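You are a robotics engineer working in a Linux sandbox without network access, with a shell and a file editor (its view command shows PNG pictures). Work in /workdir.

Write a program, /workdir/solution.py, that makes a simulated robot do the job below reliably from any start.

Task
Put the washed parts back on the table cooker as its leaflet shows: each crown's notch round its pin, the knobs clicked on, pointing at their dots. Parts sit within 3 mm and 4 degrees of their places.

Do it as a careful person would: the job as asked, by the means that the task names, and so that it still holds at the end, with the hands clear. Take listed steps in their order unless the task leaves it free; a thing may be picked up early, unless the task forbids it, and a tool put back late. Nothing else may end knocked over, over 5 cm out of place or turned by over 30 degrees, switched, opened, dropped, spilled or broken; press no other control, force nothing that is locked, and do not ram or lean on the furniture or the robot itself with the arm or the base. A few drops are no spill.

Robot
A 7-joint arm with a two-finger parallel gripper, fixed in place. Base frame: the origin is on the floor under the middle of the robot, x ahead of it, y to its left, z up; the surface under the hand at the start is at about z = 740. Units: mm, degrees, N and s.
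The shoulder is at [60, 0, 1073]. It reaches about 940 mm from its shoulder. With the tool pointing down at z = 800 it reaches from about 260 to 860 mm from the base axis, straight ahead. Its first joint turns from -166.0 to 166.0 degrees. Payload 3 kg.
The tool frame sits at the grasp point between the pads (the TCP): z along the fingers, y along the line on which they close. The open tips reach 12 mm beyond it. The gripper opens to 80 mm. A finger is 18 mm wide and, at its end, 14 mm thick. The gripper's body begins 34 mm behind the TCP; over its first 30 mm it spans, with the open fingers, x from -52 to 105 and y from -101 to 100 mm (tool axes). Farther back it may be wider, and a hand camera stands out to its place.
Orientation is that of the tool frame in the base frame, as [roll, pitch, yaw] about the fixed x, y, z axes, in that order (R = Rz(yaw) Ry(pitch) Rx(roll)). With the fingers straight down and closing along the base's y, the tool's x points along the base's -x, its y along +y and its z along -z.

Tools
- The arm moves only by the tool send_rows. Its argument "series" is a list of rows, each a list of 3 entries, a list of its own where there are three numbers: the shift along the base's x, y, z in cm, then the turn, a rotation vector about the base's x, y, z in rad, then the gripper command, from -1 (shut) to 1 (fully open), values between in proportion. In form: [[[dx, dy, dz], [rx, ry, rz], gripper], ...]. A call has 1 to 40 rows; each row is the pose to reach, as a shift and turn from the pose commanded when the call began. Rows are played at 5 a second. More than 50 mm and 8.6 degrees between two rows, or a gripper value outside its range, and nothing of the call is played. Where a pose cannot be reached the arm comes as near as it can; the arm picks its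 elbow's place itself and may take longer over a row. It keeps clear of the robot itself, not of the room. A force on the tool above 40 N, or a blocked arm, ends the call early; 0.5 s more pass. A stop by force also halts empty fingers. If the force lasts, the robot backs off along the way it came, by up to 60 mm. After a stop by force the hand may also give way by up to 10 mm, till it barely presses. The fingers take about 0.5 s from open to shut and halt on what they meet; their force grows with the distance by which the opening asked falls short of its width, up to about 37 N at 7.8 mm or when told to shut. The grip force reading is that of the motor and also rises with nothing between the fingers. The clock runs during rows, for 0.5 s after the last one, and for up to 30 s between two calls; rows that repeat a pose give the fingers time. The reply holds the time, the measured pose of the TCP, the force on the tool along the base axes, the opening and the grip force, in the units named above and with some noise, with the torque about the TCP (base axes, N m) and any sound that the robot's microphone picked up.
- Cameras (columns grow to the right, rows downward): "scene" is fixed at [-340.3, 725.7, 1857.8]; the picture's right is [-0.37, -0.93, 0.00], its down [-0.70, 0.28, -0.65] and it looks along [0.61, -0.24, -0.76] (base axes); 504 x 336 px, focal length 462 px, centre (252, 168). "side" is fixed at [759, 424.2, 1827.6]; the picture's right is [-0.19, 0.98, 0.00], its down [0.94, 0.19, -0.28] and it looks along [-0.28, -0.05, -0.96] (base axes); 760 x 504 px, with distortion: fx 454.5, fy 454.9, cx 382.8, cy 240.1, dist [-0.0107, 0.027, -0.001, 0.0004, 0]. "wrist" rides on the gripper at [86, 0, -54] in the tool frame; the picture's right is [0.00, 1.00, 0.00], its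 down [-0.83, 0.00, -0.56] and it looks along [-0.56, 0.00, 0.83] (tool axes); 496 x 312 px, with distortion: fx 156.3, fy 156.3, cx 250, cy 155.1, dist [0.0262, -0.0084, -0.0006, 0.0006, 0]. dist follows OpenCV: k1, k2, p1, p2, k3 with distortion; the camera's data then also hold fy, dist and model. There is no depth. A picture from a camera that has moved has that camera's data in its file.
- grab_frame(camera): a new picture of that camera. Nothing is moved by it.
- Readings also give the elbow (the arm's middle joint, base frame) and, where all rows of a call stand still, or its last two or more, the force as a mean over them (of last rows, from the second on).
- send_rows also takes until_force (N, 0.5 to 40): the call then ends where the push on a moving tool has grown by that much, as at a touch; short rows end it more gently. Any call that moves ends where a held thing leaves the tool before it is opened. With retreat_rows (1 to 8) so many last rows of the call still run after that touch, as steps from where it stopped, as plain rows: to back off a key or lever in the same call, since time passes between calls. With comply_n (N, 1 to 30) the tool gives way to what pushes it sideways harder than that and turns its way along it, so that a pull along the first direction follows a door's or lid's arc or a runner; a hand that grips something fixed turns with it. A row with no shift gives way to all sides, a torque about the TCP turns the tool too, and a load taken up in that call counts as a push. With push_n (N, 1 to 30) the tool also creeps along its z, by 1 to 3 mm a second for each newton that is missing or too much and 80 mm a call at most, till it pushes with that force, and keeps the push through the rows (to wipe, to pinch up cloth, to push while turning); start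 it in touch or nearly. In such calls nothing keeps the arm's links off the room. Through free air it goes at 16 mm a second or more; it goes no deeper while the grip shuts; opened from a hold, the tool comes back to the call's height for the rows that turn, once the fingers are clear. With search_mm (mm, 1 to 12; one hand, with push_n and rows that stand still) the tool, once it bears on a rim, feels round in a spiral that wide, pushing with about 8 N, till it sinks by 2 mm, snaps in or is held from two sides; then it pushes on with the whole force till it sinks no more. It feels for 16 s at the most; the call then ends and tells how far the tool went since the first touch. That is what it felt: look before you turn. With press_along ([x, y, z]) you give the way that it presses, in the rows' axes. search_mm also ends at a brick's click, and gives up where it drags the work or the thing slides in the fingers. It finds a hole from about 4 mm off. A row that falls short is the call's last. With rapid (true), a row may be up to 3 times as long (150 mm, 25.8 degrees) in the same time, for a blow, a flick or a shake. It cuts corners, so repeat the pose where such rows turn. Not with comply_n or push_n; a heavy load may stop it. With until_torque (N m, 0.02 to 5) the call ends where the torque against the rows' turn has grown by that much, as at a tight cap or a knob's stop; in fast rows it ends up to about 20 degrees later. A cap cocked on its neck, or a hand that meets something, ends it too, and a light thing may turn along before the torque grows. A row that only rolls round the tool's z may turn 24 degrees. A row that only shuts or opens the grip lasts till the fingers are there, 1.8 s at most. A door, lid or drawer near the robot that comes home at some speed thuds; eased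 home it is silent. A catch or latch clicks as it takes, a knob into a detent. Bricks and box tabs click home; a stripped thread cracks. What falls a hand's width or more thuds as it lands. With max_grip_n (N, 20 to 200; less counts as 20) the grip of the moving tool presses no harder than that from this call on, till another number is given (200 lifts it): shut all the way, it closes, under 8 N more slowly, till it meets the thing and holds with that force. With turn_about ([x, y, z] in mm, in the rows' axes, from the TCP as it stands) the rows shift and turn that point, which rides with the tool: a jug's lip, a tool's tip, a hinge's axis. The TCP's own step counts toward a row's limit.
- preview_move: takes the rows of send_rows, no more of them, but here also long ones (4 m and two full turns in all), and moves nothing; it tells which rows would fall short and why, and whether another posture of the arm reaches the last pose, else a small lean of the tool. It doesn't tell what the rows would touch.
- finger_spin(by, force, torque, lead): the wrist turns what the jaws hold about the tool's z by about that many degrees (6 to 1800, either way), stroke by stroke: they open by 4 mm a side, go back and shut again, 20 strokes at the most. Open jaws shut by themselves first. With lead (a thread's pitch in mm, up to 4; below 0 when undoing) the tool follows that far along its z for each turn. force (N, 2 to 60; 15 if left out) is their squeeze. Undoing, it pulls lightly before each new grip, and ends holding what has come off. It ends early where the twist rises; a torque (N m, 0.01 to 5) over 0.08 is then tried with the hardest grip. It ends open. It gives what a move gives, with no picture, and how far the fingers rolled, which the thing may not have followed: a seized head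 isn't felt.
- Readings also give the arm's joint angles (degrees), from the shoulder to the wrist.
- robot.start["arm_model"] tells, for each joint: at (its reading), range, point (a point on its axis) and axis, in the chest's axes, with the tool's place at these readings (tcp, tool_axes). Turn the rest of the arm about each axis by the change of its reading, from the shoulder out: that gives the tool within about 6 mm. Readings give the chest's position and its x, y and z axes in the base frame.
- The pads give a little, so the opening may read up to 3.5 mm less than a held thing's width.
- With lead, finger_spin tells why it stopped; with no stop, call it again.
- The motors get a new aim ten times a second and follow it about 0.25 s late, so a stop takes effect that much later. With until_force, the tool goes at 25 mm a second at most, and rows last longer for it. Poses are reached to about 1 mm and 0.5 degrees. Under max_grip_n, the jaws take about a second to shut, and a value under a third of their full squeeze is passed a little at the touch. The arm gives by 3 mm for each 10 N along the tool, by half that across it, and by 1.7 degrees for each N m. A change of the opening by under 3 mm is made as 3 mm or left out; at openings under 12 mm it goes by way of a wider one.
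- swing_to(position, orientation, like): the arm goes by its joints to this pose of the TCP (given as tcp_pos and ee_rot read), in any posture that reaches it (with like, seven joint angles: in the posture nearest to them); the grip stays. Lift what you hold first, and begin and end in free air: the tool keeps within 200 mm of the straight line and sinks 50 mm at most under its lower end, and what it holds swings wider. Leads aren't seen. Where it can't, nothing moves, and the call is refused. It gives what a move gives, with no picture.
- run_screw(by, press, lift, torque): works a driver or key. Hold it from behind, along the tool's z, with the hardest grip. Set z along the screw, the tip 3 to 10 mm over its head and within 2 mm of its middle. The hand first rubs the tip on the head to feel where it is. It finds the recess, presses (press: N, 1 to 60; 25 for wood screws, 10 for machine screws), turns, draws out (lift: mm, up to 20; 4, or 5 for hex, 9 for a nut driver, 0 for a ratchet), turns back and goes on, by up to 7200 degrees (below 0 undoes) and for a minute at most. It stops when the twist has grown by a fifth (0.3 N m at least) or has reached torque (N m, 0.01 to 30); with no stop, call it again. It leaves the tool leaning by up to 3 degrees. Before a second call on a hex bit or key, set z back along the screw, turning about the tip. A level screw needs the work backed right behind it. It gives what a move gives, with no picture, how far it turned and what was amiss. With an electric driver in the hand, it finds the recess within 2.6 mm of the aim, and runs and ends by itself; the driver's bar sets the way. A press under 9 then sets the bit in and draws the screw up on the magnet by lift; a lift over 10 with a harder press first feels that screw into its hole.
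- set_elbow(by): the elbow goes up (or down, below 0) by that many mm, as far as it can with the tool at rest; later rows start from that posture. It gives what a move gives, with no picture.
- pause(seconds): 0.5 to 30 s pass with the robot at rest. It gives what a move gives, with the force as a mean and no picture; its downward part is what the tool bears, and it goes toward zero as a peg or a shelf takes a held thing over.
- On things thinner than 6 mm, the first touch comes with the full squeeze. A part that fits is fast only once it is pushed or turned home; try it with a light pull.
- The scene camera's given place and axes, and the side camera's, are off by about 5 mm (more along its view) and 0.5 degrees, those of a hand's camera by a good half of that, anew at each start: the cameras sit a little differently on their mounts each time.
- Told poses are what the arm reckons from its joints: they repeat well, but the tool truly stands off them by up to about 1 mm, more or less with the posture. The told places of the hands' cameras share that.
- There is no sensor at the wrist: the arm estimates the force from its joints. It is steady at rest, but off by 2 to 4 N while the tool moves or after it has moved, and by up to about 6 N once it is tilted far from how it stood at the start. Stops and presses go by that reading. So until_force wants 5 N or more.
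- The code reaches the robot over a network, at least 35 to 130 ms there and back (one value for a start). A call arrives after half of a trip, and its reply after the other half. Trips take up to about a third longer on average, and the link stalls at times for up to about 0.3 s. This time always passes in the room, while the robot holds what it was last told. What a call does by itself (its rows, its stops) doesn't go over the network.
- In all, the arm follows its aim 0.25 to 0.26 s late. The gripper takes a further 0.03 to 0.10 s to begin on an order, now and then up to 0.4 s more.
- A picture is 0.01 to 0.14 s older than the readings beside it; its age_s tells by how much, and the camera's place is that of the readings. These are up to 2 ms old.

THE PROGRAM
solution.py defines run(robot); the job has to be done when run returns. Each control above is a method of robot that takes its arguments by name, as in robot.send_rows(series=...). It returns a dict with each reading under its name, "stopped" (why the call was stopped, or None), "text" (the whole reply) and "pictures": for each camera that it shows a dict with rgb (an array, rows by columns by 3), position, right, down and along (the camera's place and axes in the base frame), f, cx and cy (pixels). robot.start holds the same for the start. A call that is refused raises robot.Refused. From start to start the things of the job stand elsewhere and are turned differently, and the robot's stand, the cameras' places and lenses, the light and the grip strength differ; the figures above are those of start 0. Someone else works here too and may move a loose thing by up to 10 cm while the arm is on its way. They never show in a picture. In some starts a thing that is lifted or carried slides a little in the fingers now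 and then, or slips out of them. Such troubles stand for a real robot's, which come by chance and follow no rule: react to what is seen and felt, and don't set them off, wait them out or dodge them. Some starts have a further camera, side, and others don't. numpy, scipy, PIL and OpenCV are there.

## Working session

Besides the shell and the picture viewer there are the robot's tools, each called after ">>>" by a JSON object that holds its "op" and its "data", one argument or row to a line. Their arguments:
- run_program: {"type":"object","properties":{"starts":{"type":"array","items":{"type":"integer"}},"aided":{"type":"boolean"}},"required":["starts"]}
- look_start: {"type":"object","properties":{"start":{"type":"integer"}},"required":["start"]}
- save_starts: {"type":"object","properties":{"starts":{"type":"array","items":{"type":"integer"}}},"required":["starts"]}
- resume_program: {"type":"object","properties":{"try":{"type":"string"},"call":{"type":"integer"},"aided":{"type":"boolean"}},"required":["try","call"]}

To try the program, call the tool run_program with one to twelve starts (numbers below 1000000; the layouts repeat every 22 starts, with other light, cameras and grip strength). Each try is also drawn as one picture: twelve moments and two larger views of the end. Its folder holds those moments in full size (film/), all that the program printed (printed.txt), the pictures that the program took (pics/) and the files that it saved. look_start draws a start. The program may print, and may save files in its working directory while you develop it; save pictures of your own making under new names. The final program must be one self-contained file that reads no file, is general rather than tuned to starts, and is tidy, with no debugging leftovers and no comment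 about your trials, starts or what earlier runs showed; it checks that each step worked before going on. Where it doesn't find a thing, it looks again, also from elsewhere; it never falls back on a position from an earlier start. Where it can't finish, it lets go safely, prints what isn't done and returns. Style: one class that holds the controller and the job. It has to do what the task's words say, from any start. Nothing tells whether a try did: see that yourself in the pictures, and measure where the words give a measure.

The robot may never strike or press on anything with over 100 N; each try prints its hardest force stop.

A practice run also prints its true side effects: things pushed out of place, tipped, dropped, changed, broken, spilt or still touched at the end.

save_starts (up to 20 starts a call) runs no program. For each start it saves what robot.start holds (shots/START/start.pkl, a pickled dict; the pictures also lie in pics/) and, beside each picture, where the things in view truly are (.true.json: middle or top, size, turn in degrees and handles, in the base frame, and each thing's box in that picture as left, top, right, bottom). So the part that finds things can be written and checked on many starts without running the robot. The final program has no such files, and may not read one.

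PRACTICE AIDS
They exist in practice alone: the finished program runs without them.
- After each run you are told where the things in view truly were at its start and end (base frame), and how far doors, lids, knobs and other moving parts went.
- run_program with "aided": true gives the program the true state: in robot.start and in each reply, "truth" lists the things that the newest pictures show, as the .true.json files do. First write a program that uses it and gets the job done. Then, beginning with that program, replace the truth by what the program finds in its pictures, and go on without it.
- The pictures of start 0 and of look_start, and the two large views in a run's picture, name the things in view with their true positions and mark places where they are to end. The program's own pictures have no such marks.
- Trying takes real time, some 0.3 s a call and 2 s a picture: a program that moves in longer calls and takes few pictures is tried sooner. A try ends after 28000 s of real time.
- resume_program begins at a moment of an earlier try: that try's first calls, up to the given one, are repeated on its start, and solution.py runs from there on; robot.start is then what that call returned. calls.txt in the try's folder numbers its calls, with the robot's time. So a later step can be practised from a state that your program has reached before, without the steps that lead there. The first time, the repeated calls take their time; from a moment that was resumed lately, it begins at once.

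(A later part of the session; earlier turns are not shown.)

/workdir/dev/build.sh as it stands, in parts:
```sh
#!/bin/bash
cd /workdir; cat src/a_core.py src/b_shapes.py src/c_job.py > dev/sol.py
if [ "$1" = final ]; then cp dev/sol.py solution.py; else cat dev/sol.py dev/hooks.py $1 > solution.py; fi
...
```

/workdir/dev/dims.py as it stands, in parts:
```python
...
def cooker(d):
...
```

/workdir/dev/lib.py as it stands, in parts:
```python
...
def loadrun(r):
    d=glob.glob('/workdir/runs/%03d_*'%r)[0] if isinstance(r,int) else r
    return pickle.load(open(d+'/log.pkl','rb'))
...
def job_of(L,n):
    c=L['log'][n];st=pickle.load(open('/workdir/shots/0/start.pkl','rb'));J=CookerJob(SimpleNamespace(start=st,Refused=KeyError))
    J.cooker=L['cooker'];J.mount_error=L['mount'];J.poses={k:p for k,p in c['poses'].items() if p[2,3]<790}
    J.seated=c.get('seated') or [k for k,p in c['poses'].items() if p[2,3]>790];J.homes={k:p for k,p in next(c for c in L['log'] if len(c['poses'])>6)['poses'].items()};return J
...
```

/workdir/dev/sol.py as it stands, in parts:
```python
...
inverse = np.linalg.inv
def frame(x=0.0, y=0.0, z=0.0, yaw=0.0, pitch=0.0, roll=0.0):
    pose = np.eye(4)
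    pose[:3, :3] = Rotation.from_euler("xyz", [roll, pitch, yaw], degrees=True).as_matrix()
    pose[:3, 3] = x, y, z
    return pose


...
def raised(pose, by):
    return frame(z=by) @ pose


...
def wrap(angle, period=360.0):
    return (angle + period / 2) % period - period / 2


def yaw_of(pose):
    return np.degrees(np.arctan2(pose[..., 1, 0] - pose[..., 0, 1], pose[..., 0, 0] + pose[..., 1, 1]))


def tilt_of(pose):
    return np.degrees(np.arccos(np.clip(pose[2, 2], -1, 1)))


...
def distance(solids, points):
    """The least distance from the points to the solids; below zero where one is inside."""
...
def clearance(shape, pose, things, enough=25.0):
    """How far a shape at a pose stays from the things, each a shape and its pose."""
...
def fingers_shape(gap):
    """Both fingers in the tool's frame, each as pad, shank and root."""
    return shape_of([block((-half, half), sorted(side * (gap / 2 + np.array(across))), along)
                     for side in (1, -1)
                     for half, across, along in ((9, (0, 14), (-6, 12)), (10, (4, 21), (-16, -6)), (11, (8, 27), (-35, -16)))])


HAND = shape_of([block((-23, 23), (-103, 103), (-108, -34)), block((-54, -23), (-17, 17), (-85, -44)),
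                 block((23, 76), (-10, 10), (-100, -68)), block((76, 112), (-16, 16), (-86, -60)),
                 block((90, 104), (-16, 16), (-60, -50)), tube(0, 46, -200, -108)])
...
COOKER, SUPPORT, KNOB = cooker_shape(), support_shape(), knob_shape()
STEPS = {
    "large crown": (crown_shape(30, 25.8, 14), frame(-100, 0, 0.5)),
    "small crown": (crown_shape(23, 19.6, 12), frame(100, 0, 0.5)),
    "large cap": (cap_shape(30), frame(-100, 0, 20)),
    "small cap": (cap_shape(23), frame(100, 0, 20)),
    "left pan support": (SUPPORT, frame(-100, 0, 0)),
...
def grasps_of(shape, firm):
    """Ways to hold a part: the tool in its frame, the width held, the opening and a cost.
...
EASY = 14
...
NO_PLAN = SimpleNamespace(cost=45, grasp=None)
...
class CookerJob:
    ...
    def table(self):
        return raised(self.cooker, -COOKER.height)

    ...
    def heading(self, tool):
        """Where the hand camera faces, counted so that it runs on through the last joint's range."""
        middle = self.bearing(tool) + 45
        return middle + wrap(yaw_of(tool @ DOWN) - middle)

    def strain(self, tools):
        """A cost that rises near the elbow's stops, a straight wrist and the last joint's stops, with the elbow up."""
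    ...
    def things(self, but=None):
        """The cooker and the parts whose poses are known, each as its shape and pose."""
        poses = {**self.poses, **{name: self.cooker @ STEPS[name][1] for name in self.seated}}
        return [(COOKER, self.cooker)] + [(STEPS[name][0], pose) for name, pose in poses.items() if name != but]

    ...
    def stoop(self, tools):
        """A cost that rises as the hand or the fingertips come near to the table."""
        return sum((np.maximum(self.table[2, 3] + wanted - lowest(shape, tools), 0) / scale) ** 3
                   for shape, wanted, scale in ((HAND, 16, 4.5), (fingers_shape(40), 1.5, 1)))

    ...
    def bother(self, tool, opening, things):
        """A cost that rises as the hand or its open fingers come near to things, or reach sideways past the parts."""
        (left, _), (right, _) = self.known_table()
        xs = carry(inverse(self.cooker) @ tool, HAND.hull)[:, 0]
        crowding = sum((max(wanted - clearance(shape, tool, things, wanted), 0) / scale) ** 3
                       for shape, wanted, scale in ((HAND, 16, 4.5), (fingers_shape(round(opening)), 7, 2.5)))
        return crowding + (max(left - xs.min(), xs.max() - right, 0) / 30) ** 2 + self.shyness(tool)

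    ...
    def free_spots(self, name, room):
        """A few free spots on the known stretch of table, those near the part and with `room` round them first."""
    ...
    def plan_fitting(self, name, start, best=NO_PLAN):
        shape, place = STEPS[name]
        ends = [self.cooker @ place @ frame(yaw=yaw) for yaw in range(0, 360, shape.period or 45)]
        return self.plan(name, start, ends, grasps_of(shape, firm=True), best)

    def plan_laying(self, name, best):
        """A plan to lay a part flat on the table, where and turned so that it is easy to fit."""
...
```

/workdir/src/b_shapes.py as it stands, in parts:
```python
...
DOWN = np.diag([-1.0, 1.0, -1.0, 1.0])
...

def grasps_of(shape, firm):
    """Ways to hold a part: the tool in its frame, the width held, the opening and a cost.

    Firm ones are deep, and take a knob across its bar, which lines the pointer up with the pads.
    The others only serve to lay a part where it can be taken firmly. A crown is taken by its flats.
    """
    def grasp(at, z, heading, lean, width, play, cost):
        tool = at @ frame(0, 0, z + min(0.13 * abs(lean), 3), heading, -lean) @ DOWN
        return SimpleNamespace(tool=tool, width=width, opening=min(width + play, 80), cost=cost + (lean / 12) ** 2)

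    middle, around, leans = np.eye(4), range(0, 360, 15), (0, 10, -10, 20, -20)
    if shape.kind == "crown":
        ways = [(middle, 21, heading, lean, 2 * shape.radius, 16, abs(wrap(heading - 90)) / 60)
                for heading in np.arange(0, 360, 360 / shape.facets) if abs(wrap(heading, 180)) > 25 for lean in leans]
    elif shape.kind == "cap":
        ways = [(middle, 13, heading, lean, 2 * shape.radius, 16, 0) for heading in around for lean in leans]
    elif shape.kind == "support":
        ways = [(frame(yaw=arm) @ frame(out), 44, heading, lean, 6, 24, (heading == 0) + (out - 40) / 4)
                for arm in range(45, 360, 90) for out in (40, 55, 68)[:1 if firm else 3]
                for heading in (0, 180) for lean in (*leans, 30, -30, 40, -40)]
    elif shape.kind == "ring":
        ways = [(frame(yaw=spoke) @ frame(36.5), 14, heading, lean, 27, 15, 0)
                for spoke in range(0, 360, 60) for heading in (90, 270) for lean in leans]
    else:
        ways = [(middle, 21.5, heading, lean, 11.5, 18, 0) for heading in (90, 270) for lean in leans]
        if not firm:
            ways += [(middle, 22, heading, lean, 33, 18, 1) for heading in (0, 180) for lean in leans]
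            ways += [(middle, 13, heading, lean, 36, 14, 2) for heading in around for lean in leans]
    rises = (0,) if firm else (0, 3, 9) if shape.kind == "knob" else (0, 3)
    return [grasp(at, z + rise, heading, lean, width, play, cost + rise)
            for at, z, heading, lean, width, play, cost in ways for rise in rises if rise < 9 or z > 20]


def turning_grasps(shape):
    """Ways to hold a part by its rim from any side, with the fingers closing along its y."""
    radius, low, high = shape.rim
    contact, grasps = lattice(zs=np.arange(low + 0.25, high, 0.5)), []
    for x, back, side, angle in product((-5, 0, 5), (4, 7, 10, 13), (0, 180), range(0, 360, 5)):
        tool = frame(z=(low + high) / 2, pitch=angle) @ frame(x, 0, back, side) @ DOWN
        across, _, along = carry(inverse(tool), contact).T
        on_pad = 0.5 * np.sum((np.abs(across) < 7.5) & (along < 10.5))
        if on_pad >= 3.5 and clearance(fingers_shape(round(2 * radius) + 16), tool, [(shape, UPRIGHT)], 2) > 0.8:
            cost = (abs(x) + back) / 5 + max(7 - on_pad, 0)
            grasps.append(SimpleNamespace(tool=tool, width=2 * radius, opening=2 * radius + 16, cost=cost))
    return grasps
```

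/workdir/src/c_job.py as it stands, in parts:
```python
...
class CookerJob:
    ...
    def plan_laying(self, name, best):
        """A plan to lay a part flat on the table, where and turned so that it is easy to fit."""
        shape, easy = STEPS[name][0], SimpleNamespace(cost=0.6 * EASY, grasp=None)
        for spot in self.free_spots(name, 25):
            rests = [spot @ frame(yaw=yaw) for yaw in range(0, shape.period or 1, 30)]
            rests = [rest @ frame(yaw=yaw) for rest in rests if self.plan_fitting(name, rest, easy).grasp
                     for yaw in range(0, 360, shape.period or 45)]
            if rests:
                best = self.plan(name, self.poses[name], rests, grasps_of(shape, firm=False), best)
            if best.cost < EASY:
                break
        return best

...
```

>>> {"op": "run_program", "data": {
  "starts": [13,15,26,27,28,30,34],
  "aided": true
}}

```text
start 13: the program ran to its end; ended at 464 s after 245 calls; force stops 0; side effects: none; picture: runs/027_start13/film.png
truly, at the start (base frame, mm): large burner crown middle [203.0, 553.0, 752.0], turned 24.0 degrees; large burner cap middle [349.0, 151.0, 745.0], turned 145.0 degrees; pan support middle [327.0, 728.0, 762.0], turned -142.0 degrees; small burner crown middle [283.0, 258.0, 752.0], turned -74.0 degrees; small burner cap middle [146.0, 360.0, 745.0], turned -84.0 degrees; pan support middle [706.0, 221.0, 762.0], turned 47.0 degrees; coffee pot ring middle [538.0, 24.0, 746.0], turned 10.0 degrees; cooker knob middle [225.0, 322.0, 752.0], turned -73.0 degrees; cooker knob middle [455.0, 108.0, 752.0], turned -76.0 degrees; glass peg middle [26.0, 627.0, 801.0], turned 135.0 degrees; glass peg middle [58.0, 659.0, 801.0], turned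 135.0 degrees; drain stopper middle [-41.0, 567.0, 752.0], turned 135.0 degrees; glass peg middle [90.0, 691.0, 801.0], turned 135.0 degrees
truly, at the end (base frame, mm): large burner crown middle [376.0, 454.0, 815.0], turned -45.0 degrees; large burner cap middle [376.0, 453.0, 827.0], turned 145.0 degrees; pan support middle [376.0, 454.0, 824.0], turned -135.0 degrees; small burner crown middle [518.0, 312.0, 815.0], turned -45.0 degrees; small burner cap middle [517.0, 312.0, 827.0], turned -84.0 degrees; pan support middle [518.0, 313.0, 824.0], turned 45.0 degrees; coffee pot ring middle [518.0, 312.0, 846.0], turned 75.0 degrees; cooker knob middle [332.0, 332.0, 814.0], turned -45.0 degrees; cooker knob middle [395.0, 268.0, 814.0], turned -45.0 degrees; table cooker middle [436.0, 372.0, 780.0], turned -45.0 degrees; cooker leaflet middle [618.0, 566.0, 873.0], turned -49.0 degrees; glass peg middle [58.0, 659.0, 801.0], turned 135.0 degrees; glass peg middle [90.0, 691.0, 801.0], turned 135.0 degrees; glass peg middle [26.0, 627.0, 801.0], turned 135.0 degrees; divider middle [121.0, 722.0, 800.0], turned -45.0 degrees; divider middle [153.0, 754.0, 800.0], turned -45.0 degrees
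All parts are in their places.

start 15: the program ran to its end; ended at 397 s after 205 calls; force stops 0; side effects: none; picture: runs/027_start15/film.png
truly, at the start (base frame, mm): large burner crown middle [147.0, 517.0, 752.0], turned 122.0 degrees; large burner cap middle [452.0, 153.0, 745.0], turned -171.0 degrees; pan support middle [408.0, 728.0, 762.0], turned 52.0 degrees; small burner crown middle [358.0, 233.0, 752.0], turned -76.0 degrees; small burner cap middle [198.0, 404.0, 745.0], turned 129.0 degrees; pan support middle [758.0, 195.0, 762.0], turned -42.0 degrees; coffee pot ring middle [618.0, 79.0, 746.0], turned -43.0 degrees; cooker knob middle [243.0, 447.0, 752.0], turned 59.0 degrees; cooker knob middle [521.0, 36.0, 752.0], turned -42.0 degrees; glass peg middle [97.0, 627.0, 801.0], turned 135.0 degrees; drain stopper middle [30.0, 567.0, 752.0], turned 135.0 degrees; glass peg middle [129.0, 659.0, 801.0], turned 135.0 degrees; glass peg middle [161.0, 691.0, 801.0], turned 135.0 degrees; peg tip middle [-34.0, 631.0, 750.0], turned 135.0 degrees; peg tip middle [6.0, 670.0, 750.0], turned 135.0 degrees; peg block middle [161.0, 691.0, 753.0], turned -45.0 degrees
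truly, at the end (base frame, mm): large burner crown middle [447.0, 454.0, 815.0], turned -45.0 degrees; large burner cap middle [447.0, 454.0, 827.0], turned -170.0 degrees; pan support middle [447.0, 454.0, 824.0], turned 45.0 degrees; small burner crown middle [589.0, 313.0, 815.0], turned -45.0 degrees; small burner cap middle [589.0, 313.0, 827.0], turned 126.0 degrees; pan support middle [589.0, 312.0, 824.0], turned -45.0 degrees; coffee pot ring middle [589.0, 313.0, 846.0], turned 15.0 degrees; cooker knob middle [402.0, 332.0, 814.0], turned -46.0 degrees; cooker knob middle [466.0, 268.0, 814.0], turned -45.0 degrees; table cooker middle [506.0, 372.0, 780.0], turned -45.0 degrees; cooker leaflet middle [766.0, 503.0, 873.0], turned -46.0 degrees; glass peg middle [129.0, 659.0, 801.0], turned 135.0 degrees; glass peg middle [161.0, 691.0, 801.0], turned 135.0 degrees; glass peg middle [97.0, 627.0, 801.0], turned 135.0 degrees; divider middle [191.0, 722.0, 800.0], turned -45.0 degrees; divider middle [223.0, 754.0, 800.0], turned -45.0 degrees
All parts are in their places.

start 26: the program ran to its end; ended at 369 s after 200 calls; force stops 0; side effects: none; picture: runs/027_start26/film.png
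truly, at the start (base frame, mm): large burner crown middle [201.0, 555.0, 752.0], turned 174.0 degrees; large burner cap middle [491.0, 154.0, 745.0], turned -110.0 degrees; pan support middle [391.0, 667.0, 762.0], turned 47.0 degrees; small burner crown middle [377.0, 280.0, 752.0], turned -43.0 degrees; small burner cap middle [318.0, 546.0, 745.0], turned 62.0 degrees; pan support middle [776.0, 210.0, 762.0], turned -25.0 degrees; coffee pot ring middle [676.0, -3.0, 746.0], turned -34.0 degrees; cooker knob middle [336.0, 330.0, 752.0], turned -59.0 degrees; cooker knob middle [545.0, 88.0, 752.0], turned -145.0 degrees; table cooker middle [542.0, 407.0, 780.0], turned -45.0 degrees
truly, at the end (base frame, mm): large burner crown middle [483.0, 489.0, 815.0], turned -45.0 degrees; large burner cap middle [483.0, 490.0, 827.0], turned -110.0 degrees; pan support middle [483.0, 490.0, 824.0], turned 45.0 degrees; small burner crown middle [624.0, 348.0, 815.0], turned -45.0 degrees; small burner cap middle [624.0, 348.0, 827.0], turned 62.0 degrees; pan support middle [624.0, 348.0, 824.0], turned -45.0 degrees; coffee pot ring middle [625.0, 348.0, 846.0], turned 14.0 degrees; cooker knob middle [438.0, 367.0, 814.0], turned -45.0 degrees; cooker knob middle [501.0, 303.0, 814.0], turned -45.0 degrees; table cooker middle [542.0, 407.0, 780.0], turned -45.0 degrees; cooker leaflet middle [748.0, 624.0, 873.0], turned -45.0 degrees; glass peg middle [164.0, 694.0, 801.0], turned 135.0 degrees; glass peg middle [196.0, 726.0, 801.0], turned 135.0 degrees; divider middle [227.0, 757.0, 800.0], turned -45.0 degrees; glass peg middle [132.0, 663.0, 801.0], turned 135.0 degrees; divider middle [259.0, 789.0, 800.0], turned -45.0 degrees
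All parts are in their places.

start 27: the program ran to its end; ended at 522 s after 251 calls; force stops 0; side effects: none; picture: runs/027_start27/film.png
truly, at the start (base frame, mm): large burner crown middle [570.0, 204.0, 752.0], turned -163.0 degrees; large burner cap middle [570.0, -226.0, 745.0], turned -75.0 degrees; pan support middle [791.0, 184.0, 762.0], turned 21.0 degrees; small burner crown middle [576.0, -127.0, 752.0], turned -124.0 degrees; small burner cap middle [560.0, 33.0, 745.0], turned 10.0 degrees; pan support middle [741.0, -449.0, 762.0], turned -171.0 degrees; coffee pot ring middle [575.0, -425.0, 746.0], turned 12.0 degrees; cooker knob middle [575.0, -55.0, 752.0], turned -112.0 degrees; cooker knob middle [543.0, -308.0, 752.0], turned -43.0 degrees
truly, at the end (base frame, mm): large burner crown middle [787.0, -45.0, 815.0], turned -90.0 degrees; large burner cap middle [787.0, -45.0, 827.0], turned -76.0 degrees; pan support middle [788.0, -45.0, 824.0], turned 0.0 degrees; small burner crown middle [787.0, -245.0, 815.0], turned -90.0 degrees; small burner cap middle [788.0, -245.0, 827.0], turned 15.0 degrees; pan support middle [787.0, -245.0, 824.0], turned 180.0 degrees; coffee pot ring middle [787.0, -245.0, 846.0], turned -30.0 degrees; cooker knob middle [669.0, -100.0, 814.0], turned -90.0 degrees; cooker knob middle [669.0, -190.0, 814.0], turned -90.0 degrees; table cooker middle [771.0, -145.0, 780.0], turned -90.0 degrees; cooker leaflet middle [1041.0, -78.0, 873.0], turned -88.0 degrees; glass peg middle [707.0, 325.0, 801.0], turned 90.0 degrees; glass peg middle [752.0, 325.0, 801.0], turned 90.0 degrees; glass peg middle [662.0, 325.0, 801.0], turned 90.0 degrees; divider middle [796.0,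 325.0, 800.0], turned -90.0 degrees; divider middle [841.0, 325.0, 800.0], turned -90.0 degrees
small cap: it slipped in the fingers
left pan support: it slipped in the fingers
All parts are in their places.

start 28: the program ran to its end; ended at 412 s after 216 calls; force stops 0; side effects: none; picture: runs/027_start28/film.png
truly, at the start (base frame, mm): large burner crown middle [214.0, 544.0, 752.0], turned 50.0 degrees; large burner cap middle [477.0, 250.0, 745.0], turned -10.0 degrees; pan support middle [388.0, 710.0, 762.0], turned -102.0 degrees; small burner crown middle [357.0, 393.0, 752.0], turned -68.0 degrees; small burner cap middle [241.0, 456.0, 745.0], turned 102.0 degrees; pan support middle [824.0, 225.0, 762.0], turned -85.0 degrees; coffee pot ring middle [690.0, 94.0, 746.0], turned -159.0 degrees; cooker knob middle [308.0, 517.0, 752.0], turned -155.0 degrees; cooker knob middle [577.0, 128.0, 752.0], turned -67.0 degrees
truly, at the end (base frame, mm): large burner crown middle [517.0, 525.0, 815.0], turned -45.0 degrees; large burner cap middle [518.0, 524.0, 827.0], turned -10.0 degrees; pan support middle [517.0, 525.0, 824.0], turned -135.0 degrees; small burner crown middle [659.0, 383.0, 815.0], turned -46.0 degrees; small burner cap middle [660.0, 384.0, 827.0], turned 102.0 degrees; pan support middle [659.0, 383.0, 824.0], turned -45.0 degrees; coffee pot ring middle [660.0, 384.0, 846.0], turned -165.0 degrees; cooker knob middle [473.0, 402.0, 814.0], turned -45.0 degrees; cooker knob middle [537.0, 339.0, 814.0], turned -45.0 degrees; table cooker middle [577.0, 443.0, 780.0], turned -45.0 degrees; cooker leaflet middle [849.0, 555.0, 873.0], turned -38.0 degrees; glass peg middle [199.0, 730.0, 801.0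], turned 135.0 degrees; glass peg middle [231.0, 762.0, 801.0], turned 135.0 degrees; glass peg middle [168.0, 698.0, 801.0], turned 135.0 degrees; divider middle [262.0, 792.0, 800.0], turned -45.0 degrees; divider middle [294.0, 824.0, 800.0], turned -45.0 degrees
All parts are in their places.

start 30: the program ran to its end; ended at 378 s after 142 calls; force stops 0; side effects: none; picture: runs/027_start30/film.png
truly, at the start (base frame, mm): large burner crown middle [284.0, 612.0, 752.0], turned 20.0 degrees; large burner cap middle [549.0, 260.0, 745.0], turned 146.0 degrees; pan support middle [416.0, 717.0, 762.0], turned -138.0 degrees; small burner crown middle [457.0, 319.0, 752.0], turned -148.0 degrees; small burner cap middle [306.0, 423.0, 745.0], turned -81.0 degrees; pan support middle [872.0, 295.0, 762.0], turned -9.0 degrees; coffee pot ring middle [723.0, 183.0, 746.0], turned -48.0 degrees; cooker knob middle [377.0, 464.0, 752.0], turned 157.0 degrees; cooker knob middle [598.0, 144.0, 752.0], turned -5.0 degrees; glass peg middle [203.0, 733.0, 801.0], turned 135.0 degrees; table cooker middle [612.0, 478.0, 780.0], turned -45.0 degrees; glass peg middle [235.0, 765.0, 801.0], turned 135.0 degrees; drain stopper middle [136.0, 673.0, 752.0], turned 135.0 degrees
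truly, at the end (base frame, mm): large burner crown middle [553.0, 561.0, 815.0], turned -45.0 degrees; large burner cap middle [549.0, 260.0, 745.0], turned 146.0 degrees; pan support middle [416.0, 717.0, 762.0], turned -138.0 degrees; small burner crown middle [503.0, 336.0, 752.0], turned -133.0 degrees; small burner cap middle [306.0, 423.0, 745.0], turned -81.0 degrees; pan support middle [872.0, 295.0, 762.0], turned -9.0 degrees; coffee pot ring middle [723.0, 183.0, 746.0], turned -48.0 degrees; cooker knob middle [377.0, 464.0, 752.0], turned 157.0 degrees; cooker knob middle [598.0, 144.0, 752.0], turned -5.0 degrees; table cooker middle [612.0, 478.0, 780.0], turned -45.0 degrees
small crown: it slipped in the fingers
small crown: it can't be reached
small crown: it can't be reached
small crown: it can't be reached
small crown: it can't be reached
small crown: it can't be reached
small crown: it can't be reached
small crown: it can't be reached
Not done: small crown, large cap, small cap, left pan support, right pan support, coffee pot ring, left knob, right knob

start 34: the program ran to its end; ended at 420 s after 219 calls; force stops 0; side effects: none; picture: runs/027_start34/film.png
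truly, at the start (base frame, mm): large burner crown middle [254.0, 640.0, 752.0], turned 48.0 degrees; large burner cap middle [525.0, 236.0, 745.0], turned -49.0 degrees; pan support middle [400.0, 704.0, 762.0], turned 20.0 degrees; small burner crown middle [444.0, 307.0, 752.0], turned -56.0 degrees; small burner cap middle [280.0, 449.0, 745.0], turned 172.0 degrees; pan support middle [788.0, 224.0, 762.0], turned -52.0 degrees; coffee pot ring middle [703.0, 91.0, 746.0], turned 126.0 degrees; cooker knob middle [313.0, 518.0, 752.0], turned -70.0 degrees; cooker knob middle [648.0, 167.0, 752.0], turned -47.0 degrees; table cooker middle [577.0, 443.0, 780.0], turned -45.0 degrees; glass peg middle [168.0, 698.0, 801.0], turned 135.0 degrees; glass peg middle [199.0, 730.0, 801.0], turned 135.0 degrees; glass peg middle [231.0, 762.0, 801.0], turned 135.0 degrees; drain stopper middle [100.0, 638.0, 752.0], turned 135.0 degrees; divider middle [262.0, 792.0, 800.0], turned -45.0 degrees; peg block middle [231.0, 762.0, 753.0], turned -45.0 degrees
truly, at the end (base frame, mm): large burner crown middle [518.0, 525.0, 815.0], turned -45.0 degrees; large burner cap middle [517.0, 525.0, 827.0], turned -50.0 degrees; pan support middle [518.0, 524.0, 824.0], turned 45.0 degrees; small burner crown middle [659.0, 383.0, 815.0], turned -46.0 degrees; small burner cap middle [659.0, 383.0, 827.0], turned 171.0 degrees; pan support middle [659.0, 383.0, 824.0], turned -45.0 degrees; coffee pot ring middle [659.0, 382.0, 846.0], turned -165.0 degrees; cooker knob middle [473.0, 402.0, 814.0], turned -45.0 degrees; cooker knob middle [537.0, 339.0, 814.0], turned -45.0 degrees; table cooker middle [577.0, 443.0, 780.0], turned -45.0 degrees; cooker leaflet middle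 [871.0, 568.0, 873.0], turned -44.0 degrees; glass peg middle [199.0, 730.0, 801.0], turned 135.0 degrees; glass peg middle [231.0, 762.0, 801.0], turned 135.0 degrees; glass peg middle [168.0, 698.0, 801.0], turned 135.0 degrees; divider middle [262.0, 792.0, 800.0], turned -45.0 degrees; divider middle [294.0, 824.0, 800.0], turned -45.0 degrees
All parts are in their places.
```

```bash
cd /workdir; grep -n -A60 '== small crown' runs/027_start30/trace.txt | cut -c1-260 | head -90
```

```text
41:   92 == small crown cpu 22
42-   96   examine crown 23 [17] [457.  319.7 740.9] 18.0  0.56
43-  102   examine crown 23 [18] [457.  319.8 740.9] 19.9  0.47
44-  102   notch -148.1 lead 0.94
45-  102  located [457.  319.8 753.1] yaw -148 tilt 0 [('small burner crown', [457.0, 319.0, 752.0], -148.0, 0)]
46-  102   misfit [257.8 -62.5   0.  103.4]
47-  102  plan 3.0 head 107 -> 210 lean 0 0 z 21 w 46 strain 0.0 0.3 stoop 0.0 0.0 out 0.0 clear [25. 25. 25.  6.]  cpu 23
48-  108   fit pick crown [19] [-0.2 -0.1 -0.   0.  -0.  -0.1] 0.56
49-  113   grip 0 43.9 42.2
50-  113   fit pick crown [20] [-0.6 -0.2  0.   0.  -0.   0.4] 0.62
51-  116   play 21 z 859.6 want 849.2 gap 0.0 thud  in row 9: the held thing left the tool
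52-  116 !! it slipped in the fingers
53-  116   grip 0 0.0 32.1
54:  119 == small crown cpu 23
55-  132   examine crown 23 [21, 22, 23] [502.8 336.8 740.9] 8.5  0.60
56-  132   examine crown 23 [21, 22, 23] [499.9 344.9 763.4] -32.8  tilt 90 0.35
57-  132   examine crown 23 [21, 22, 23] [500.7 332.7 765.3] 7.1  tilt 180 0.36
58-  132   examine crown 23 [21, 22, 23] [503.4 337.5 738.7] -0.1 ASKEW tilt 1 0.65
59-  132   examine crown 23 [21, 22, 23] [508.  336.1 760.9] 6.2 ASKEW tilt 158 0.57
60-  155   examine crown 23 [24, 25, 26] [502.7 336.7 740.9] -2.8  0.55
61-  155   examine crown 23 [24, 25, 26] [518.6 336.7 763.4] 169.7  tilt 90 0.30
62-  155   examine crown 23 [24, 25, 26] [506.  338.4 765.3] 166.0  tilt 180 0.40
63-  155   examine crown 23 [24, 25, 26] [502.1 336.6 740.4] 21.1 ASKEW tilt 2 0.57
64-  155   examine crown 23 [24, 25, 26] [506.9 339.4 764. ] 66.2 ASKEW tilt 153 0.55
65-  166   examine crown 23 [27] [502.6 336.7 740.9] -1.0  0.46
66-  166   notch -133.0 lead 1.14
67-  166  located [502.6 336.7 753.1] yaw -133 tilt 0 [('small burner crown', [503.0, 336.0, 752.0], -133.0, 0)]
68-  166   misfit [209.3 -62.5   0.   88.3]
69-  166 !! it can't be reached
70:  176 == small crown cpu 48
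71-  180   examine crown 23 [28] [502.9 336.5 740.9] 9.2  0.62
72-  188   examine crown 23 [29] [503.1 337.1 740.9] 11.0  0.54
73-  188   notch -133.0 lead 0.48
74-  199   examine crown 23 [29, 30] [502.9 337.  740.9] -132.7  0.45
75-  199   notch -132.7 lead 0.87
76-  199  located [502.8 336.9 753.1] yaw -133 tilt 0 [('small burner crown', [503.0, 336.0, 752.0], -133.0, 0)]
77-  199   misfit [208.9 -62.5   0.   88. ]
78-  199 !! it can't be reached
79:  210 == small crown cpu 55
80-  214   examine crown 23 [31] [502.9 336.2 740.9] 9.8  0.61
81-  222   examine crown 23 [32] [503.  337.1 740.9] 11.1  0.54
82-  222   notch -132.9 lead 0.53
83-  233   examine crown 23 [32, 33] [502.8 336.9 740.9] -132.8  0.48
84-  233   notch -132.8 lead 0.88
85-  233  located [502.8 336.8 753.1] yaw -133 tilt 0 [('small burner crown', [503.0, 336.0, 752.0], -133.0, 0)]
86-  233   misfit [209.  -62.5   0.   88.1]
87-  233 !! it can't be reached
88:  244 == small crown cpu 63
89-  247   examine crown 23 [34] [503.  336.5 740.9] 13.8  0.59
90-  256   examine crown 23 [35] [502.9 337.1 740.9] 23.1  0.52
91-  256   notch -132.9 lead 0.52
92-  266   examine crown 23 [35, 36] [502.7 336.8 740.9] -132.7  0.46
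93-  266   notch -132.7 lead 0.90
94-  266  located [502.7 336.8 753.1] yaw -133 tilt 0 [('small burner crown', [503.0, 336.0, 752.0], -133.0, 0)]
95-  266   misfit [209.1 -62.5   0.   87.9]
96-  266 !! it can't be reached
97:  277 == small crown cpu 70
98-  281   examine crown 23 [37] [502.7 336.1 740.9] 10.1  0.59
99-  289   examine crown 23 [38] [503.2 337.  740.9] 23.0  0.52
100-  289   notch -133.0 lead 0.43
101-  300   examine crown 23 [38, 39] [503.  336.9 740.9] -132.7  0.44
102-  300   notch -132.7 lead 0.87
103-  300  located [503.  336.9 753.1] yaw -133 tilt 0 [('small burner crown', [503.0, 336.0, 752.0], -133.0, 0)]
104-  300   misfit [208.9 -62.5   0.   88. ]
105-  300 !! it can't be reached
106:  310 == small crown cpu 78
107-  314   examine crown 23 [40] [503.  336.5 740.9] 7.8  0.61
108-  323   examine crown 23 [41] [503.  337.2 740.9] 11.0  0.55
109-  323   notch -133.0 lead 0.49
110-  333   examine crown 23 [41, 42] [502.8 336.9 740.9] -132.6  0.44
111-  333   notch -132.6 lead 0.86
112-  333  located [502.8 336.9 753.1] yaw -133 tilt 0 [('small burner crown', [503.0, 336.0, 752.0], -133.0, 0)]
113-  333   misfit [209.  -62.5   0.   87.8]
114-  333 !! it can't be reached
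115:  344 == small crown cpu 86
116-  348   examine crown 23 [43] [502.9 336.4 740.9] 16.3  0.60
117-  356   examine crown 23 [44] [502.8 337.1 740.9] 23.0  0.53
118-  356   notch -133.0 lead 0.35
119-  367   examine crown 23 [44, 45] [502.8 336.9 740.9] -132.9  0.48
120-  367   notch -132.9 lead 0.81
121-  367  located [502.7 336.9 753.1] yaw -133 tilt 0 [('small burner crown', [503.0, 336.0, 752.0], -133.0, 0)]
122-  367   misfit [209.  -62.5   0.   88.2]
123-  367 !! it can't be reached
124-  378 end cpu 92
```

View /workdir/runs/027_start30/film.png

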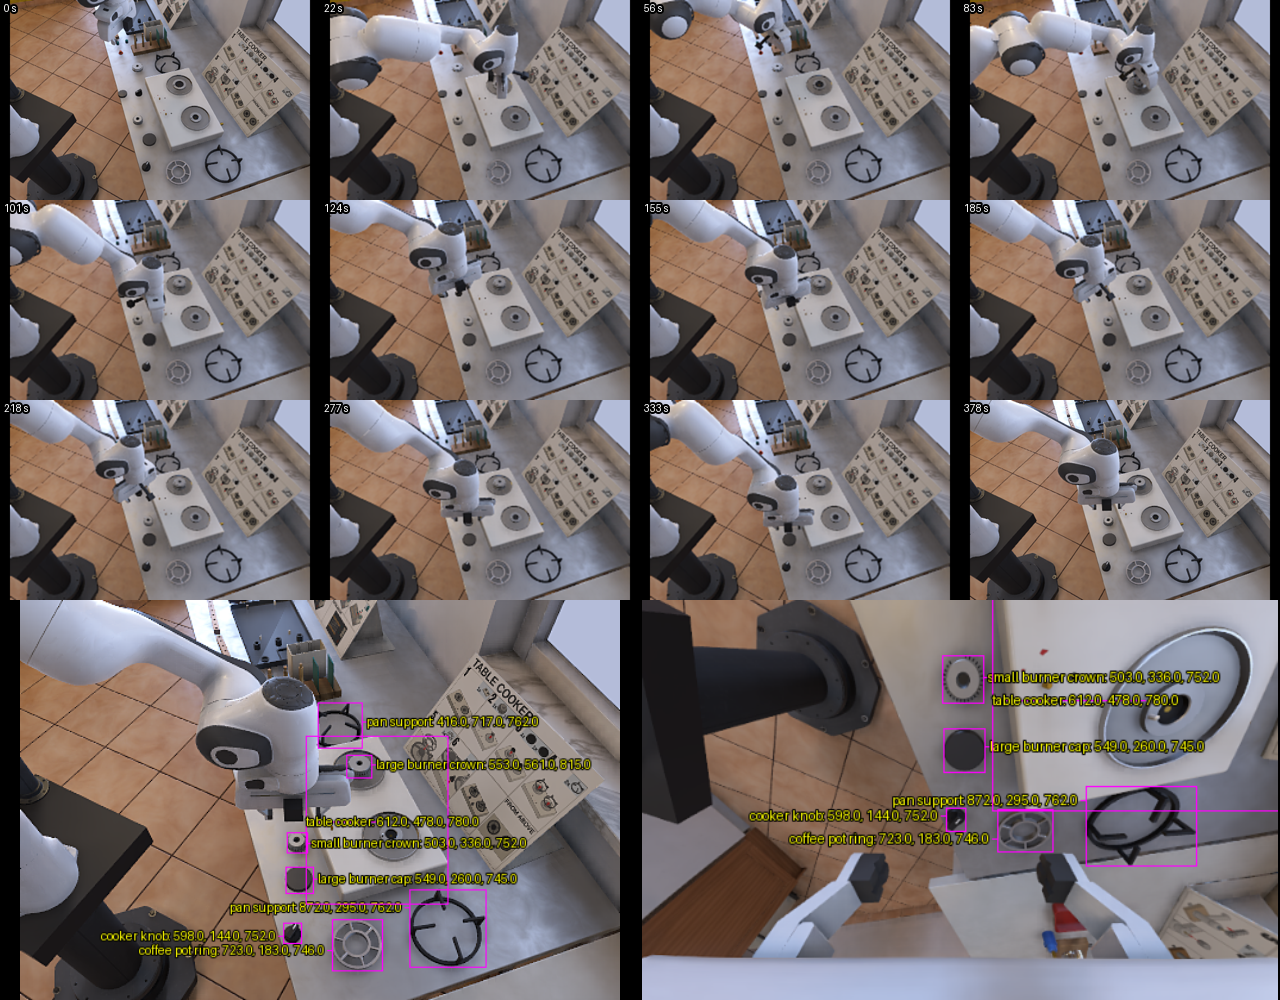

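```bash
cd /workdir; cat dev/two.sh; cat > dev/cover.py <<'E'
exec(open('/workdir/dev/lib.py').read())
half=int(sys.argv[1]);rng=np.random.default_rng(half)
runs=['027_start13','027_start26','027_start27','027_start34','024_start0','024_start10','024_start17','024_start21'][half::2]
kinds=sys.argv[2].split(',') if len(sys.argv)>2 else None
for r in runs:
    L=loadrun('/workdir/runs/'+r)
    for name in STEPS:
        shape,place=STEPS[name]
        if kinds and shape.kind not in kinds: continue
        n=next((k for k,c in enumerate(L['log']) if c['name']==name and 'pick' in c['by']),None)
        if n is None: continue
        J=job_of(L,n);home=J.poses[name];out=[]
        while len(out)<5:
            s=rng.uniform(.1,1);p=home[:2,3]*(1-s)+(J.cooker@place)[:2,3]*s+rng.normal(size=2)*25
            z=J.cooker[2,3] if distance(COOKER.solids,(inverse(J.cooker)@frame(*p,780))[None,:3,3])<-5 else J.table[2,3]
            pose=frame(*p,z,rng.uniform(0,360))
            if clearance(shape,raised(pose,1.5),J.things(but=name))<0.5: continue
            gap=clearance(shape,pose,J.things(but=name),60)
            if gap>40: continue
            J.poses[name]=pose;t=time.time()
            plan=fitting=J.plan_fitting(name,pose)
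            if fitting.cost>EASY: plan=J.plan_laying(name,fitting)
            rel=(inverse(J.cooker)@pose)[:3,3]
            out.append('%s%4.1f%s'%('F' if plan is fitting else 'L',plan.cost,'' if plan.cost<25 else ' (%.0f,%.0f,%.0f gap %.0f)'%(*rel,gap))+('[%.0fs]'%(time.time()-t) if time.time()-t>8 else ''))
        print(r,name.ljust(18),*out,flush=True)
E
(python3 dev/cover.py 0 > /tmp/c0.txt & python3 dev/cover.py 1 > /tmp/c1.txt; wait); cat /tmp/c0.txt /tmp/c1.txt
```

```text
#!/bin/bash
export OMP_NUM_THREADS=1 OPENBLAS_NUM_THREADS=1; f=$1; shift
(python3 $f 0 "$@" > /tmp/o0 2>&1 & python3 $f 1 "$@" > /tmp/o1 2>&1; wait); sort -s -n /tmp/o0 /tmp/o1
027_start13 large crown        F 1.0 F 8.7 F 2.8 L16.1[10s] F 2.2
027_start13 small crown        F 0.5 F 1.2 F 0.7 F 0.8 F 0.4
027_start13 large cap          F13.9 F13.8 F13.9 F13.9 F13.9
027_start13 small cap          F45.0 (-158,-197,-62 gap 5) F13.8 F14.0 F14.0 F13.8
027_start13 left pan support   F 0.1 F 0.2 F 0.1 F 0.2 F 0.2
027_start13 right pan support  F 0.1 F 0.3 F 0.1 F 0.0 F 0.3
027_start13 coffee pot ring    F 0.8 F 8.2 F 0.6 F 1.5 F 0.6
027_start13 left knob          F 1.4 F 1.3 F45.0 (-74,-171,-62 gap 7)[9s] L33.6 (-86,-175,-62 gap 11)[8s] F 1.2
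027_start13 right knob         L 6.0 L20.3 F45.0 (55,-178,-62 gap 14) F 3.6 L13.9
027_start27 large crown        F 0.8 F 1.1 F 1.5 F 2.5 F 7.1
027_start27 small crown        F 0.9 F 1.4 F 1.9 F 9.1 F 7.8
027_start27 large cap          F13.8 F13.9 F13.9 F 1.0 F13.9
027_start27 small cap          L 7.0 L 8.0 L 7.6 L 8.0 L 7.9
027_start27 left pan support   F 0.1 F 1.7 F 2.7 F 0.1 F 0.3
027_start27 right pan support  F 0.2 F 6.7 F 0.1 F13.1 F 9.1
027_start27 coffee pot ring    F 1.0 F 0.6 F 0.5 F 8.2 F 0.5
027_start27 left knob          L15.3[10s] F 4.4 L 7.6 F 2.0 L 6.4
027_start27 right knob         L11.4 L10.0 F 0.7 F 5.9 L10.5
024_start0 large crown        F 1.1 F 5.1 F 6.0 F 1.4 F 1.2
024_start0 small crown        L13.5 F 0.1 L16.2[9s] L13.7 L13.6
024_start0 large cap          F13.8 F 5.3 F13.9 F14.0 F13.8
024_start0 small cap          F13.9 F13.9 F13.9 F13.9 F13.8
024_start0 left pan support   F 0.5 F 1.4 F 1.1 F 0.1 F 0.7
024_start0 right pan support  F 4.0 F 0.0 F 0.2 F 1.5 F 0.8
024_start0 coffee pot ring    F 3.9 F 1.2 F 2.8 F 0.4 F 1.2
024_start0 left knob          F 1.5 F45.0 (-128,-165,-62 gap 1)[12s] F 2.2 L 6.7 L25.9 (-155,-173,-62 gap 9)[11s]
024_start0 right knob         F45.0 (71,-169,-62 gap 5)[12s] L12.9 F 4.7 L20.2[11s] F 9.6
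024_start17 large crown        L32.2 (-239,-41,-62 gap 10)[9s] F 4.2 F 2.1 F45.0 (-234,-37,-62 gap 5)[9s] F 4.0
024_start17 small crown        F 0.3 F 0.9 F 1.1 F 0.1 F 1.3
024_start17 large cap          F13.9 F 2.0 F13.9 F13.9 F14.0
024_start17 small cap          F 1.1 F13.9 F 0.9 F 8.7 F 0.7
024_start17 left pan support   F 0.9 F 0.2 F 0.6 F 1.8 F 1.0
024_start17 right pan support  F 1.5 F 1.3 F 1.4 L13.2 F 5.4
024_start17 coffee pot ring    F 0.4 F 0.4 F 0.4 F 0.3 F 0.3
024_start17 left knob          L11.4 L27.5 (-79,-167,-62 gap 3)[11s] L22.3[11s] L13.4 L16.6[9s]
024_start17 right knob         L11.7 L 2.8 F12.2 L10.3 F 5.3
027_start26 large crown        F 1.9 F 2.1 F 4.6 F 1.8 L14.2[10s]
027_start26 small crown        F 6.5 F 2.3 F45.0 (-35,-185,-62 gap 16)[9s] F 1.0 F 2.4
027_start26 large cap          F13.8 L19.9 F13.8 F13.9 F13.8
027_start26 small cap          F13.9 F13.8 F13.9 F14.0 F 2.8
027_start26 left pan support   F 0.1 F 0.1 F 0.9 F 0.1 F 0.1
027_start26 right pan support  F 0.0 F 0.1 F 0.2 F 0.2 F 0.2
027_start26 coffee pot ring    F 8.2 F 0.1 F 0.4 F 0.3 F 1.1
027_start26 left knob          L 7.6 L38.1 (-97,-174,-62 gap 10)[9s] L14.2 F 8.5 F 2.8
027_start26 right knob         L10.5 L 3.9 L14.6[9s] L16.4[10s] L 8.9
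027_start34 large crown        F 1.1 F 0.8 F 4.0 F 2.2 F 0.5
027_start34 small crown        F 6.4 F 0.6 F 0.4 L31.4 (50,-188,-62 gap 11)[10s] F 4.2
027_start34 large cap          F14.0 F13.8 F14.0 F13.9 F13.9
027_start34 small cap          F13.9 F14.0 F10.6 F 1.8 F13.8
027_start34 left pan support   F 0.1 F 0.1 F 1.6 F 0.6 F 0.1
027_start34 right pan support  F 0.3 F 0.1 F 0.4 F 0.3 F 0.2
027_start34 coffee pot ring    F 0.8 F 3.5 F 0.5 F 0.8 F 0.8
027_start34 left knob          F 0.0 F 1.1 L 6.1 L10.6 F 5.2
027_start34 right knob         L35.0 (71,-165,-62 gap 1)[12s] F13.4 F 1.3 F 2.4 F 0.1
024_start10 large crown        F 1.5 F 5.4 F 0.8 F 1.4 F 2.9
024_start10 small crown        F 2.3 F 0.9 F 1.3 F 2.4 F 2.8
024_start10 large cap          F13.9 F13.9 L18.1 F14.0 F13.8
024_start10 small cap          F13.9 F13.9 F13.9 F14.0 F13.9
024_start10 left pan support   F 0.7 F 1.3 F 2.8 F 0.5 F 0.1
024_start10 right pan support  L29.1 (290,91,-62 gap 19) F 7.0 F 1.3 F 2.2 F 6.3
024_start10 coffee pot ring    F 1.5 F 8.1 F 0.5 F 1.1 F 8.1
024_start10 left knob          F 2.3 F 2.0 L30.6 (-79,-175,-62 gap 11)[11s] F 3.2 F 0.2
024_start10 right knob         F 3.6 L16.6[10s] L13.2 F 1.6 F 0.8
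024_start21 large crown        F 1.9 F 6.6 L13.7 F 5.3 F 3.4
024_start21 small crown        F45.0 (-2,-172,-62 gap 3)[8s] F 0.5 L29.4 (35,-200,-62 gap 9)[8s] F 1.7 F 1.2
024_start21 large cap          F32.7 (4,-198,-62 gap 22) F42.3 (44,-195,-62 gap 19) F 5.8 L32.3 (44,-184,-62 gap 8) F13.8
024_start21 small cap          F13.8 F13.9 F13.9 F 1.0 F13.9
024_start21 left pan support   F 0.3 F 0.1 F 0.2 F 0.8 F 0.4
024_start21 right pan support  F 0.1 F 0.6 F 0.1 F 0.3 F 0.2
024_start21 coffee pot ring    F 0.8 F 8.2 F 0.3 F 0.5 F 0.3
024_start21 left knob          F 1.7 L37.9 (-72,-174,-62 gap 10)[9s] F45.0 (-71,-166,-62 gap 2)[8s] F 1.2 L28.7 (-85,-184,-62 gap 20)[8s]
024_start21 right knob         L30.8 (147,-187,-62 gap 24) L30.4 (113,-191,-62 gap 27) L13.9 F 0.2 L33.9 (70,-203,-62 gap 39)
```

```bash
cd /workdir; cat > dev/cover2.py <<'E'
exec(open('/workdir/dev/lib.py').read())
cases=[('027_start13','small cap',-158,-174),('027_start13','left knob',-74,-171),('027_start13','left knob',-86,-175),('027_start13','right knob',55,-178),('024_start0','left knob',-128,-165),('024_start0','right knob',71,-169),
('024_start17','large crown',-234,-37),('027_start26','small crown',-35,-185),('027_start26','left knob',-97,-174),('024_start21','large cap',44,-195),('024_start21','left knob',-85,-184),('024_start21','right knob',70,-203),('024_start21','small crown',-2,-172)]
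for r,name,x,y in cases:
    L=loadrun('/workdir/runs/'+r);shape,place=STEPS[name]
    n=next(k for k,c in enumerate(L['log']) if c['name']==name and 'pick' in c['by']);J=job_of(L,n)
    for yaw in (45,):
        pose=J.poses[name]=J.table@frame(x,y,0,yaw);th=J.things(but=name);res=[]
        for g in grasps_of(shape,False):
            t=pose@g.tool;c=[g.cost,J.strain(t),J.stoop(t)]
            if sum(c)<60: c.append(J.bother(t,g.opening,th));res.append((sum(c),c,g,t))
        res.sort(key=lambda a:a[0])
        s,c,g,t=res[0]
        print(r,name,x,y,'r %.0f'%np.linalg.norm(pose[:2,3]-J.shoulder[:2]),'%.1f'%s,np.array(c).round(1),'w',g.width,'head %.0f lean %.0f'%(J.heading(t)-yaw_of(J.cooker),180-tilt_of(t)),[round(clearance(h,t,th)) for h in(HAND,fingers_shape(round(g.opening)))],'spots',len(J.free_spots(name,25)),'lay %.1f'%J.plan_laying(name,NO_PLAN).cost)
E
python3 dev/cover2.py
```

```text
027_start13 small cap -158 -174 r 401 53.7 [ 3.   0.7  0.  50. ] w 46 head 270 lean 0 [4, -1] spots 12 lay 45.0
027_start13 left knob -74 -171 r 380 29.5 [ 2.7 21.5  0.2  5.1] w 36 head 270 lean 10 [8, 14] spots 12 lay 31.0
027_start13 left knob -86 -175 r 378 25.0 [ 2.7 21.6  0.2  0.6] w 36 head 270 lean 10 [12, 18] spots 12 lay 26.5
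027_start13 right knob 55 -178 r 370 27.6 [ 5.   3.6  0.  19. ] w 36 head 270 lean 0 [4, 21] spots 12 lay 34.8
024_start0 left knob -128 -165 r 533 27.2 [ 4.8 18.7  0.   3.8] w 36 head 270 lean 20 [9, 6] spots 12 lay 27.6
024_start0 right knob 71 -169 r 539 24.7 [ 7.8 15.6  0.   1.3] w 36 head 90 lean 20 [11, 10] spots 12 lay 28.7
024_start17 large crown -234 -37 r 681 3.8 [3.4 0.  0.  0.4] w 60 head 174 lean 20 [13, 16] spots 12 lay 12.7
027_start26 small crown -35 -185 r 459 51.8 [ 6.8 31.9  0.  13.1] w 46 head 75 lean 20 [5, 16] spots 12 lay 45.0
027_start26 left knob -97 -174 r 472 10.6 [2.7 6.5 0.2 1.2] w 36 head 270 lean 10 [11, 17] spots 12 lay 12.1
024_start21 large cap 44 -195 r 351 36.1 [ 3.7 28.2  0.   4.2] w 60 head 90 lean 10 [9, 25] spots 12 lay 45.0
024_start21 left knob -85 -184 r 369 26.3 [ 5.   2.3  0.  19. ] w 36 head 270 lean 0 [4, 25] spots 12 lay 28.1
024_start21 right knob 70 -203 r 347 28.3 [ 5.   4.3  0.  19. ] w 36 head 255 lean 0 [4, 25] spots 12 lay 33.5
024_start21 small crown -2 -172 r 371 91.2 [ 4.2 19.5  0.  67.5] w 46 head 105 lean 10 [-2, 4] spots 12 lay 45.0
```

```bash
cd /workdir; python3 - <<'E'
import re
p='src/b_shapes.py';s=open(p).read()
old=s[s.index('def grasps_of'):s.index('def turning_grasps')]
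new='''def grasps_of(shape, firm):
    """Ways to hold a part: the tool in its frame, the width held, the opening and a cost.

    Firm ones are deep and central, take a crown by its flats, and a knob across its bar, which lines
    the pointer up with the pads. The others only serve to lay a part where it can be taken firmly.
    """
    def grasp(at, z, heading, lean, width, play, cost, aside):
        tool = at @ frame(0, 0, z + min(0.13 * abs(lean), 3), heading) @ frame(aside, pitch=-lean) @ DOWN
        return SimpleNamespace(tool=tool, width=width, opening=min(width + play, 80), cost=cost + (lean / 12) ** 2)

    middle, around, leans = np.eye(4), range(0, 360, 15), (0, 10, -10, 20, -20)
    if shape.kind == "crown":
        ways = [(middle, 21, heading, lean, 2 * shape.radius, 16, abs(wrap(heading - 90)) / 60)
                for heading in np.arange(0, 360, 360 / shape.facets) if abs(wrap(heading, 180)) > 25 for lean in leans]
        if not firm:
            ways += [(middle, 21, heading, lean, 2 * shape.radius, 16, 4) for heading in around for lean in leans]
    elif shape.kind == "cap":
        ways = [(middle, 13, heading, lean, 2 * shape.radius, 16, 0) for heading in around for lean in leans]
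    elif shape.kind == "support":
        ways = [(frame(yaw=arm) @ frame(out), 44, heading, lean, 6, 24, (heading == 0) + (out - 40) / 4)
                for arm in range(45, 360, 90) for out in (40, 55, 68)[:1 if firm else 3]
                for heading in (0, 180) for lean in (*leans, 30, -30, 40, -40)]
    elif shape.kind == "ring":
        ways = [(frame(yaw=spoke) @ frame(36.5), 14, heading, lean, 27, 15, 0)
                for spoke in range(0, 360, 60) for heading in (90, 270) for lean in leans]
    else:
        ways = [(middle, 21.5, heading, lean, 11.5, 18, 0) for heading in (90, 270) for lean in leans]
        if not firm:
            ways += [(middle, 22, heading, lean, 33, 18, 1) for heading in (0, 180) for lean in leans]
            ways += [(middle, 13, heading, lean, 36, 14, 2) for heading in around for lean in leans]
    offsets = [(0, 0)] if firm else [(0, 0), (3, 0), (0, 6), (0, -6)] + [(9, 0)] * (shape.kind == "knob")
    return [grasp(at, z + rise, heading, lean, width, play, cost + rise + abs(aside) / 2, aside)
            for at, z, heading, lean, width, play, cost in ways for rise, aside in offsets if rise < 9 or z > 20]


'''
s=s.replace(old,new);open(p,'w').write(s)
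p='src/c_job.py';s=open(p).read()
s=s.replace('''        shape, easy = STEPS[name][0], SimpleNamespace(cost=0.6 * EASY, grasp=None)
''','''        def effort(grasp):
            tool = self.poses[name] @ grasp.tool
            return grasp.cost + self.strain(tool) + self.stoop(tool) + self.bother(tool, grasp.opening, self.things(but=name))

        shape, easy = STEPS[name][0], SimpleNamespace(cost=0.6 * EASY, grasp=None)
        grasps = sorted(grasps_of(shape, firm=False), key=effort)[:80]
''').replace("rests, grasps_of(shape, firm=False), best)","rests, grasps, best)")
open(p,'w').write(s)
E
dev/build.sh; python3 dev/cover2.py
```

```text
1429 solution.py
027_start13 small cap -158 -174 r 401 35.3 [ 3.7 14.   0.2 17.5] w 46 head 270 lean 10 [5, 3] spots 12 lay 35.8
027_start13 left knob -74 -171 r 380 29.1 [ 5.7 22.9  0.2  0.3] w 36 head 270 lean 10 [13, 20] spots 12 lay 30.6
027_start13 left knob -86 -175 r 378 25.0 [ 2.7 21.6  0.2  0.6] w 36 head 270 lean 10 [12, 18] spots 12 lay 26.5
027_start13 right knob 55 -178 r 370 27.6 [ 5.   3.6  0.  19. ] w 36 head 270 lean 0 [4, 21] spots 12 lay 34.8
024_start0 left knob -128 -165 r 533 12.7 [5.7 1.7 0.2 5.1] w 36 head 270 lean 10 [8, 14] spots 12 lay 13.6
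024_start0 right knob 71 -169 r 539 24.7 [ 7.8 15.6  0.   1.3] w 36 head 90 lean 20 [11, 10] spots 12 lay 28.7
024_start17 large crown -234 -37 r 681 3.8 [3.4 0.  0.  0.4] w 60 head 174 lean 20 [13, 16] spots 12 lay 8.8
027_start26 small crown -35 -185 r 459 11.5 [7.  0.7 0.  3.8] w 46 head 270 lean 0 [9, 11] spots 12 lay 13.0
027_start26 left knob -97 -174 r 472 10.6 [2.7 6.5 0.2 1.2] w 36 head 270 lean 10 [11, 17] spots 12 lay 12.1
024_start21 large cap 44 -195 r 351 36.1 [ 3.7 28.2  0.   4.2] w 60 head 90 lean 10 [9, 25] spots 12 lay 45.0
024_start21 left knob -85 -184 r 369 26.3 [ 5.   2.3  0.  19. ] w 36 head 270 lean 0 [4, 25] spots 12 lay 28.1
024_start21 right knob 70 -203 r 347 13.8 [5.  5.  0.1 3.8] w 36 head 90 lean 0 [9, 25] spots 12 lay 19.0
024_start21 small crown -2 -172 r 371 13.4 [7.  2.6 0.  3.8] w 46 head 270 lean 0 [9, 21] spots 12 lay 17.4
```

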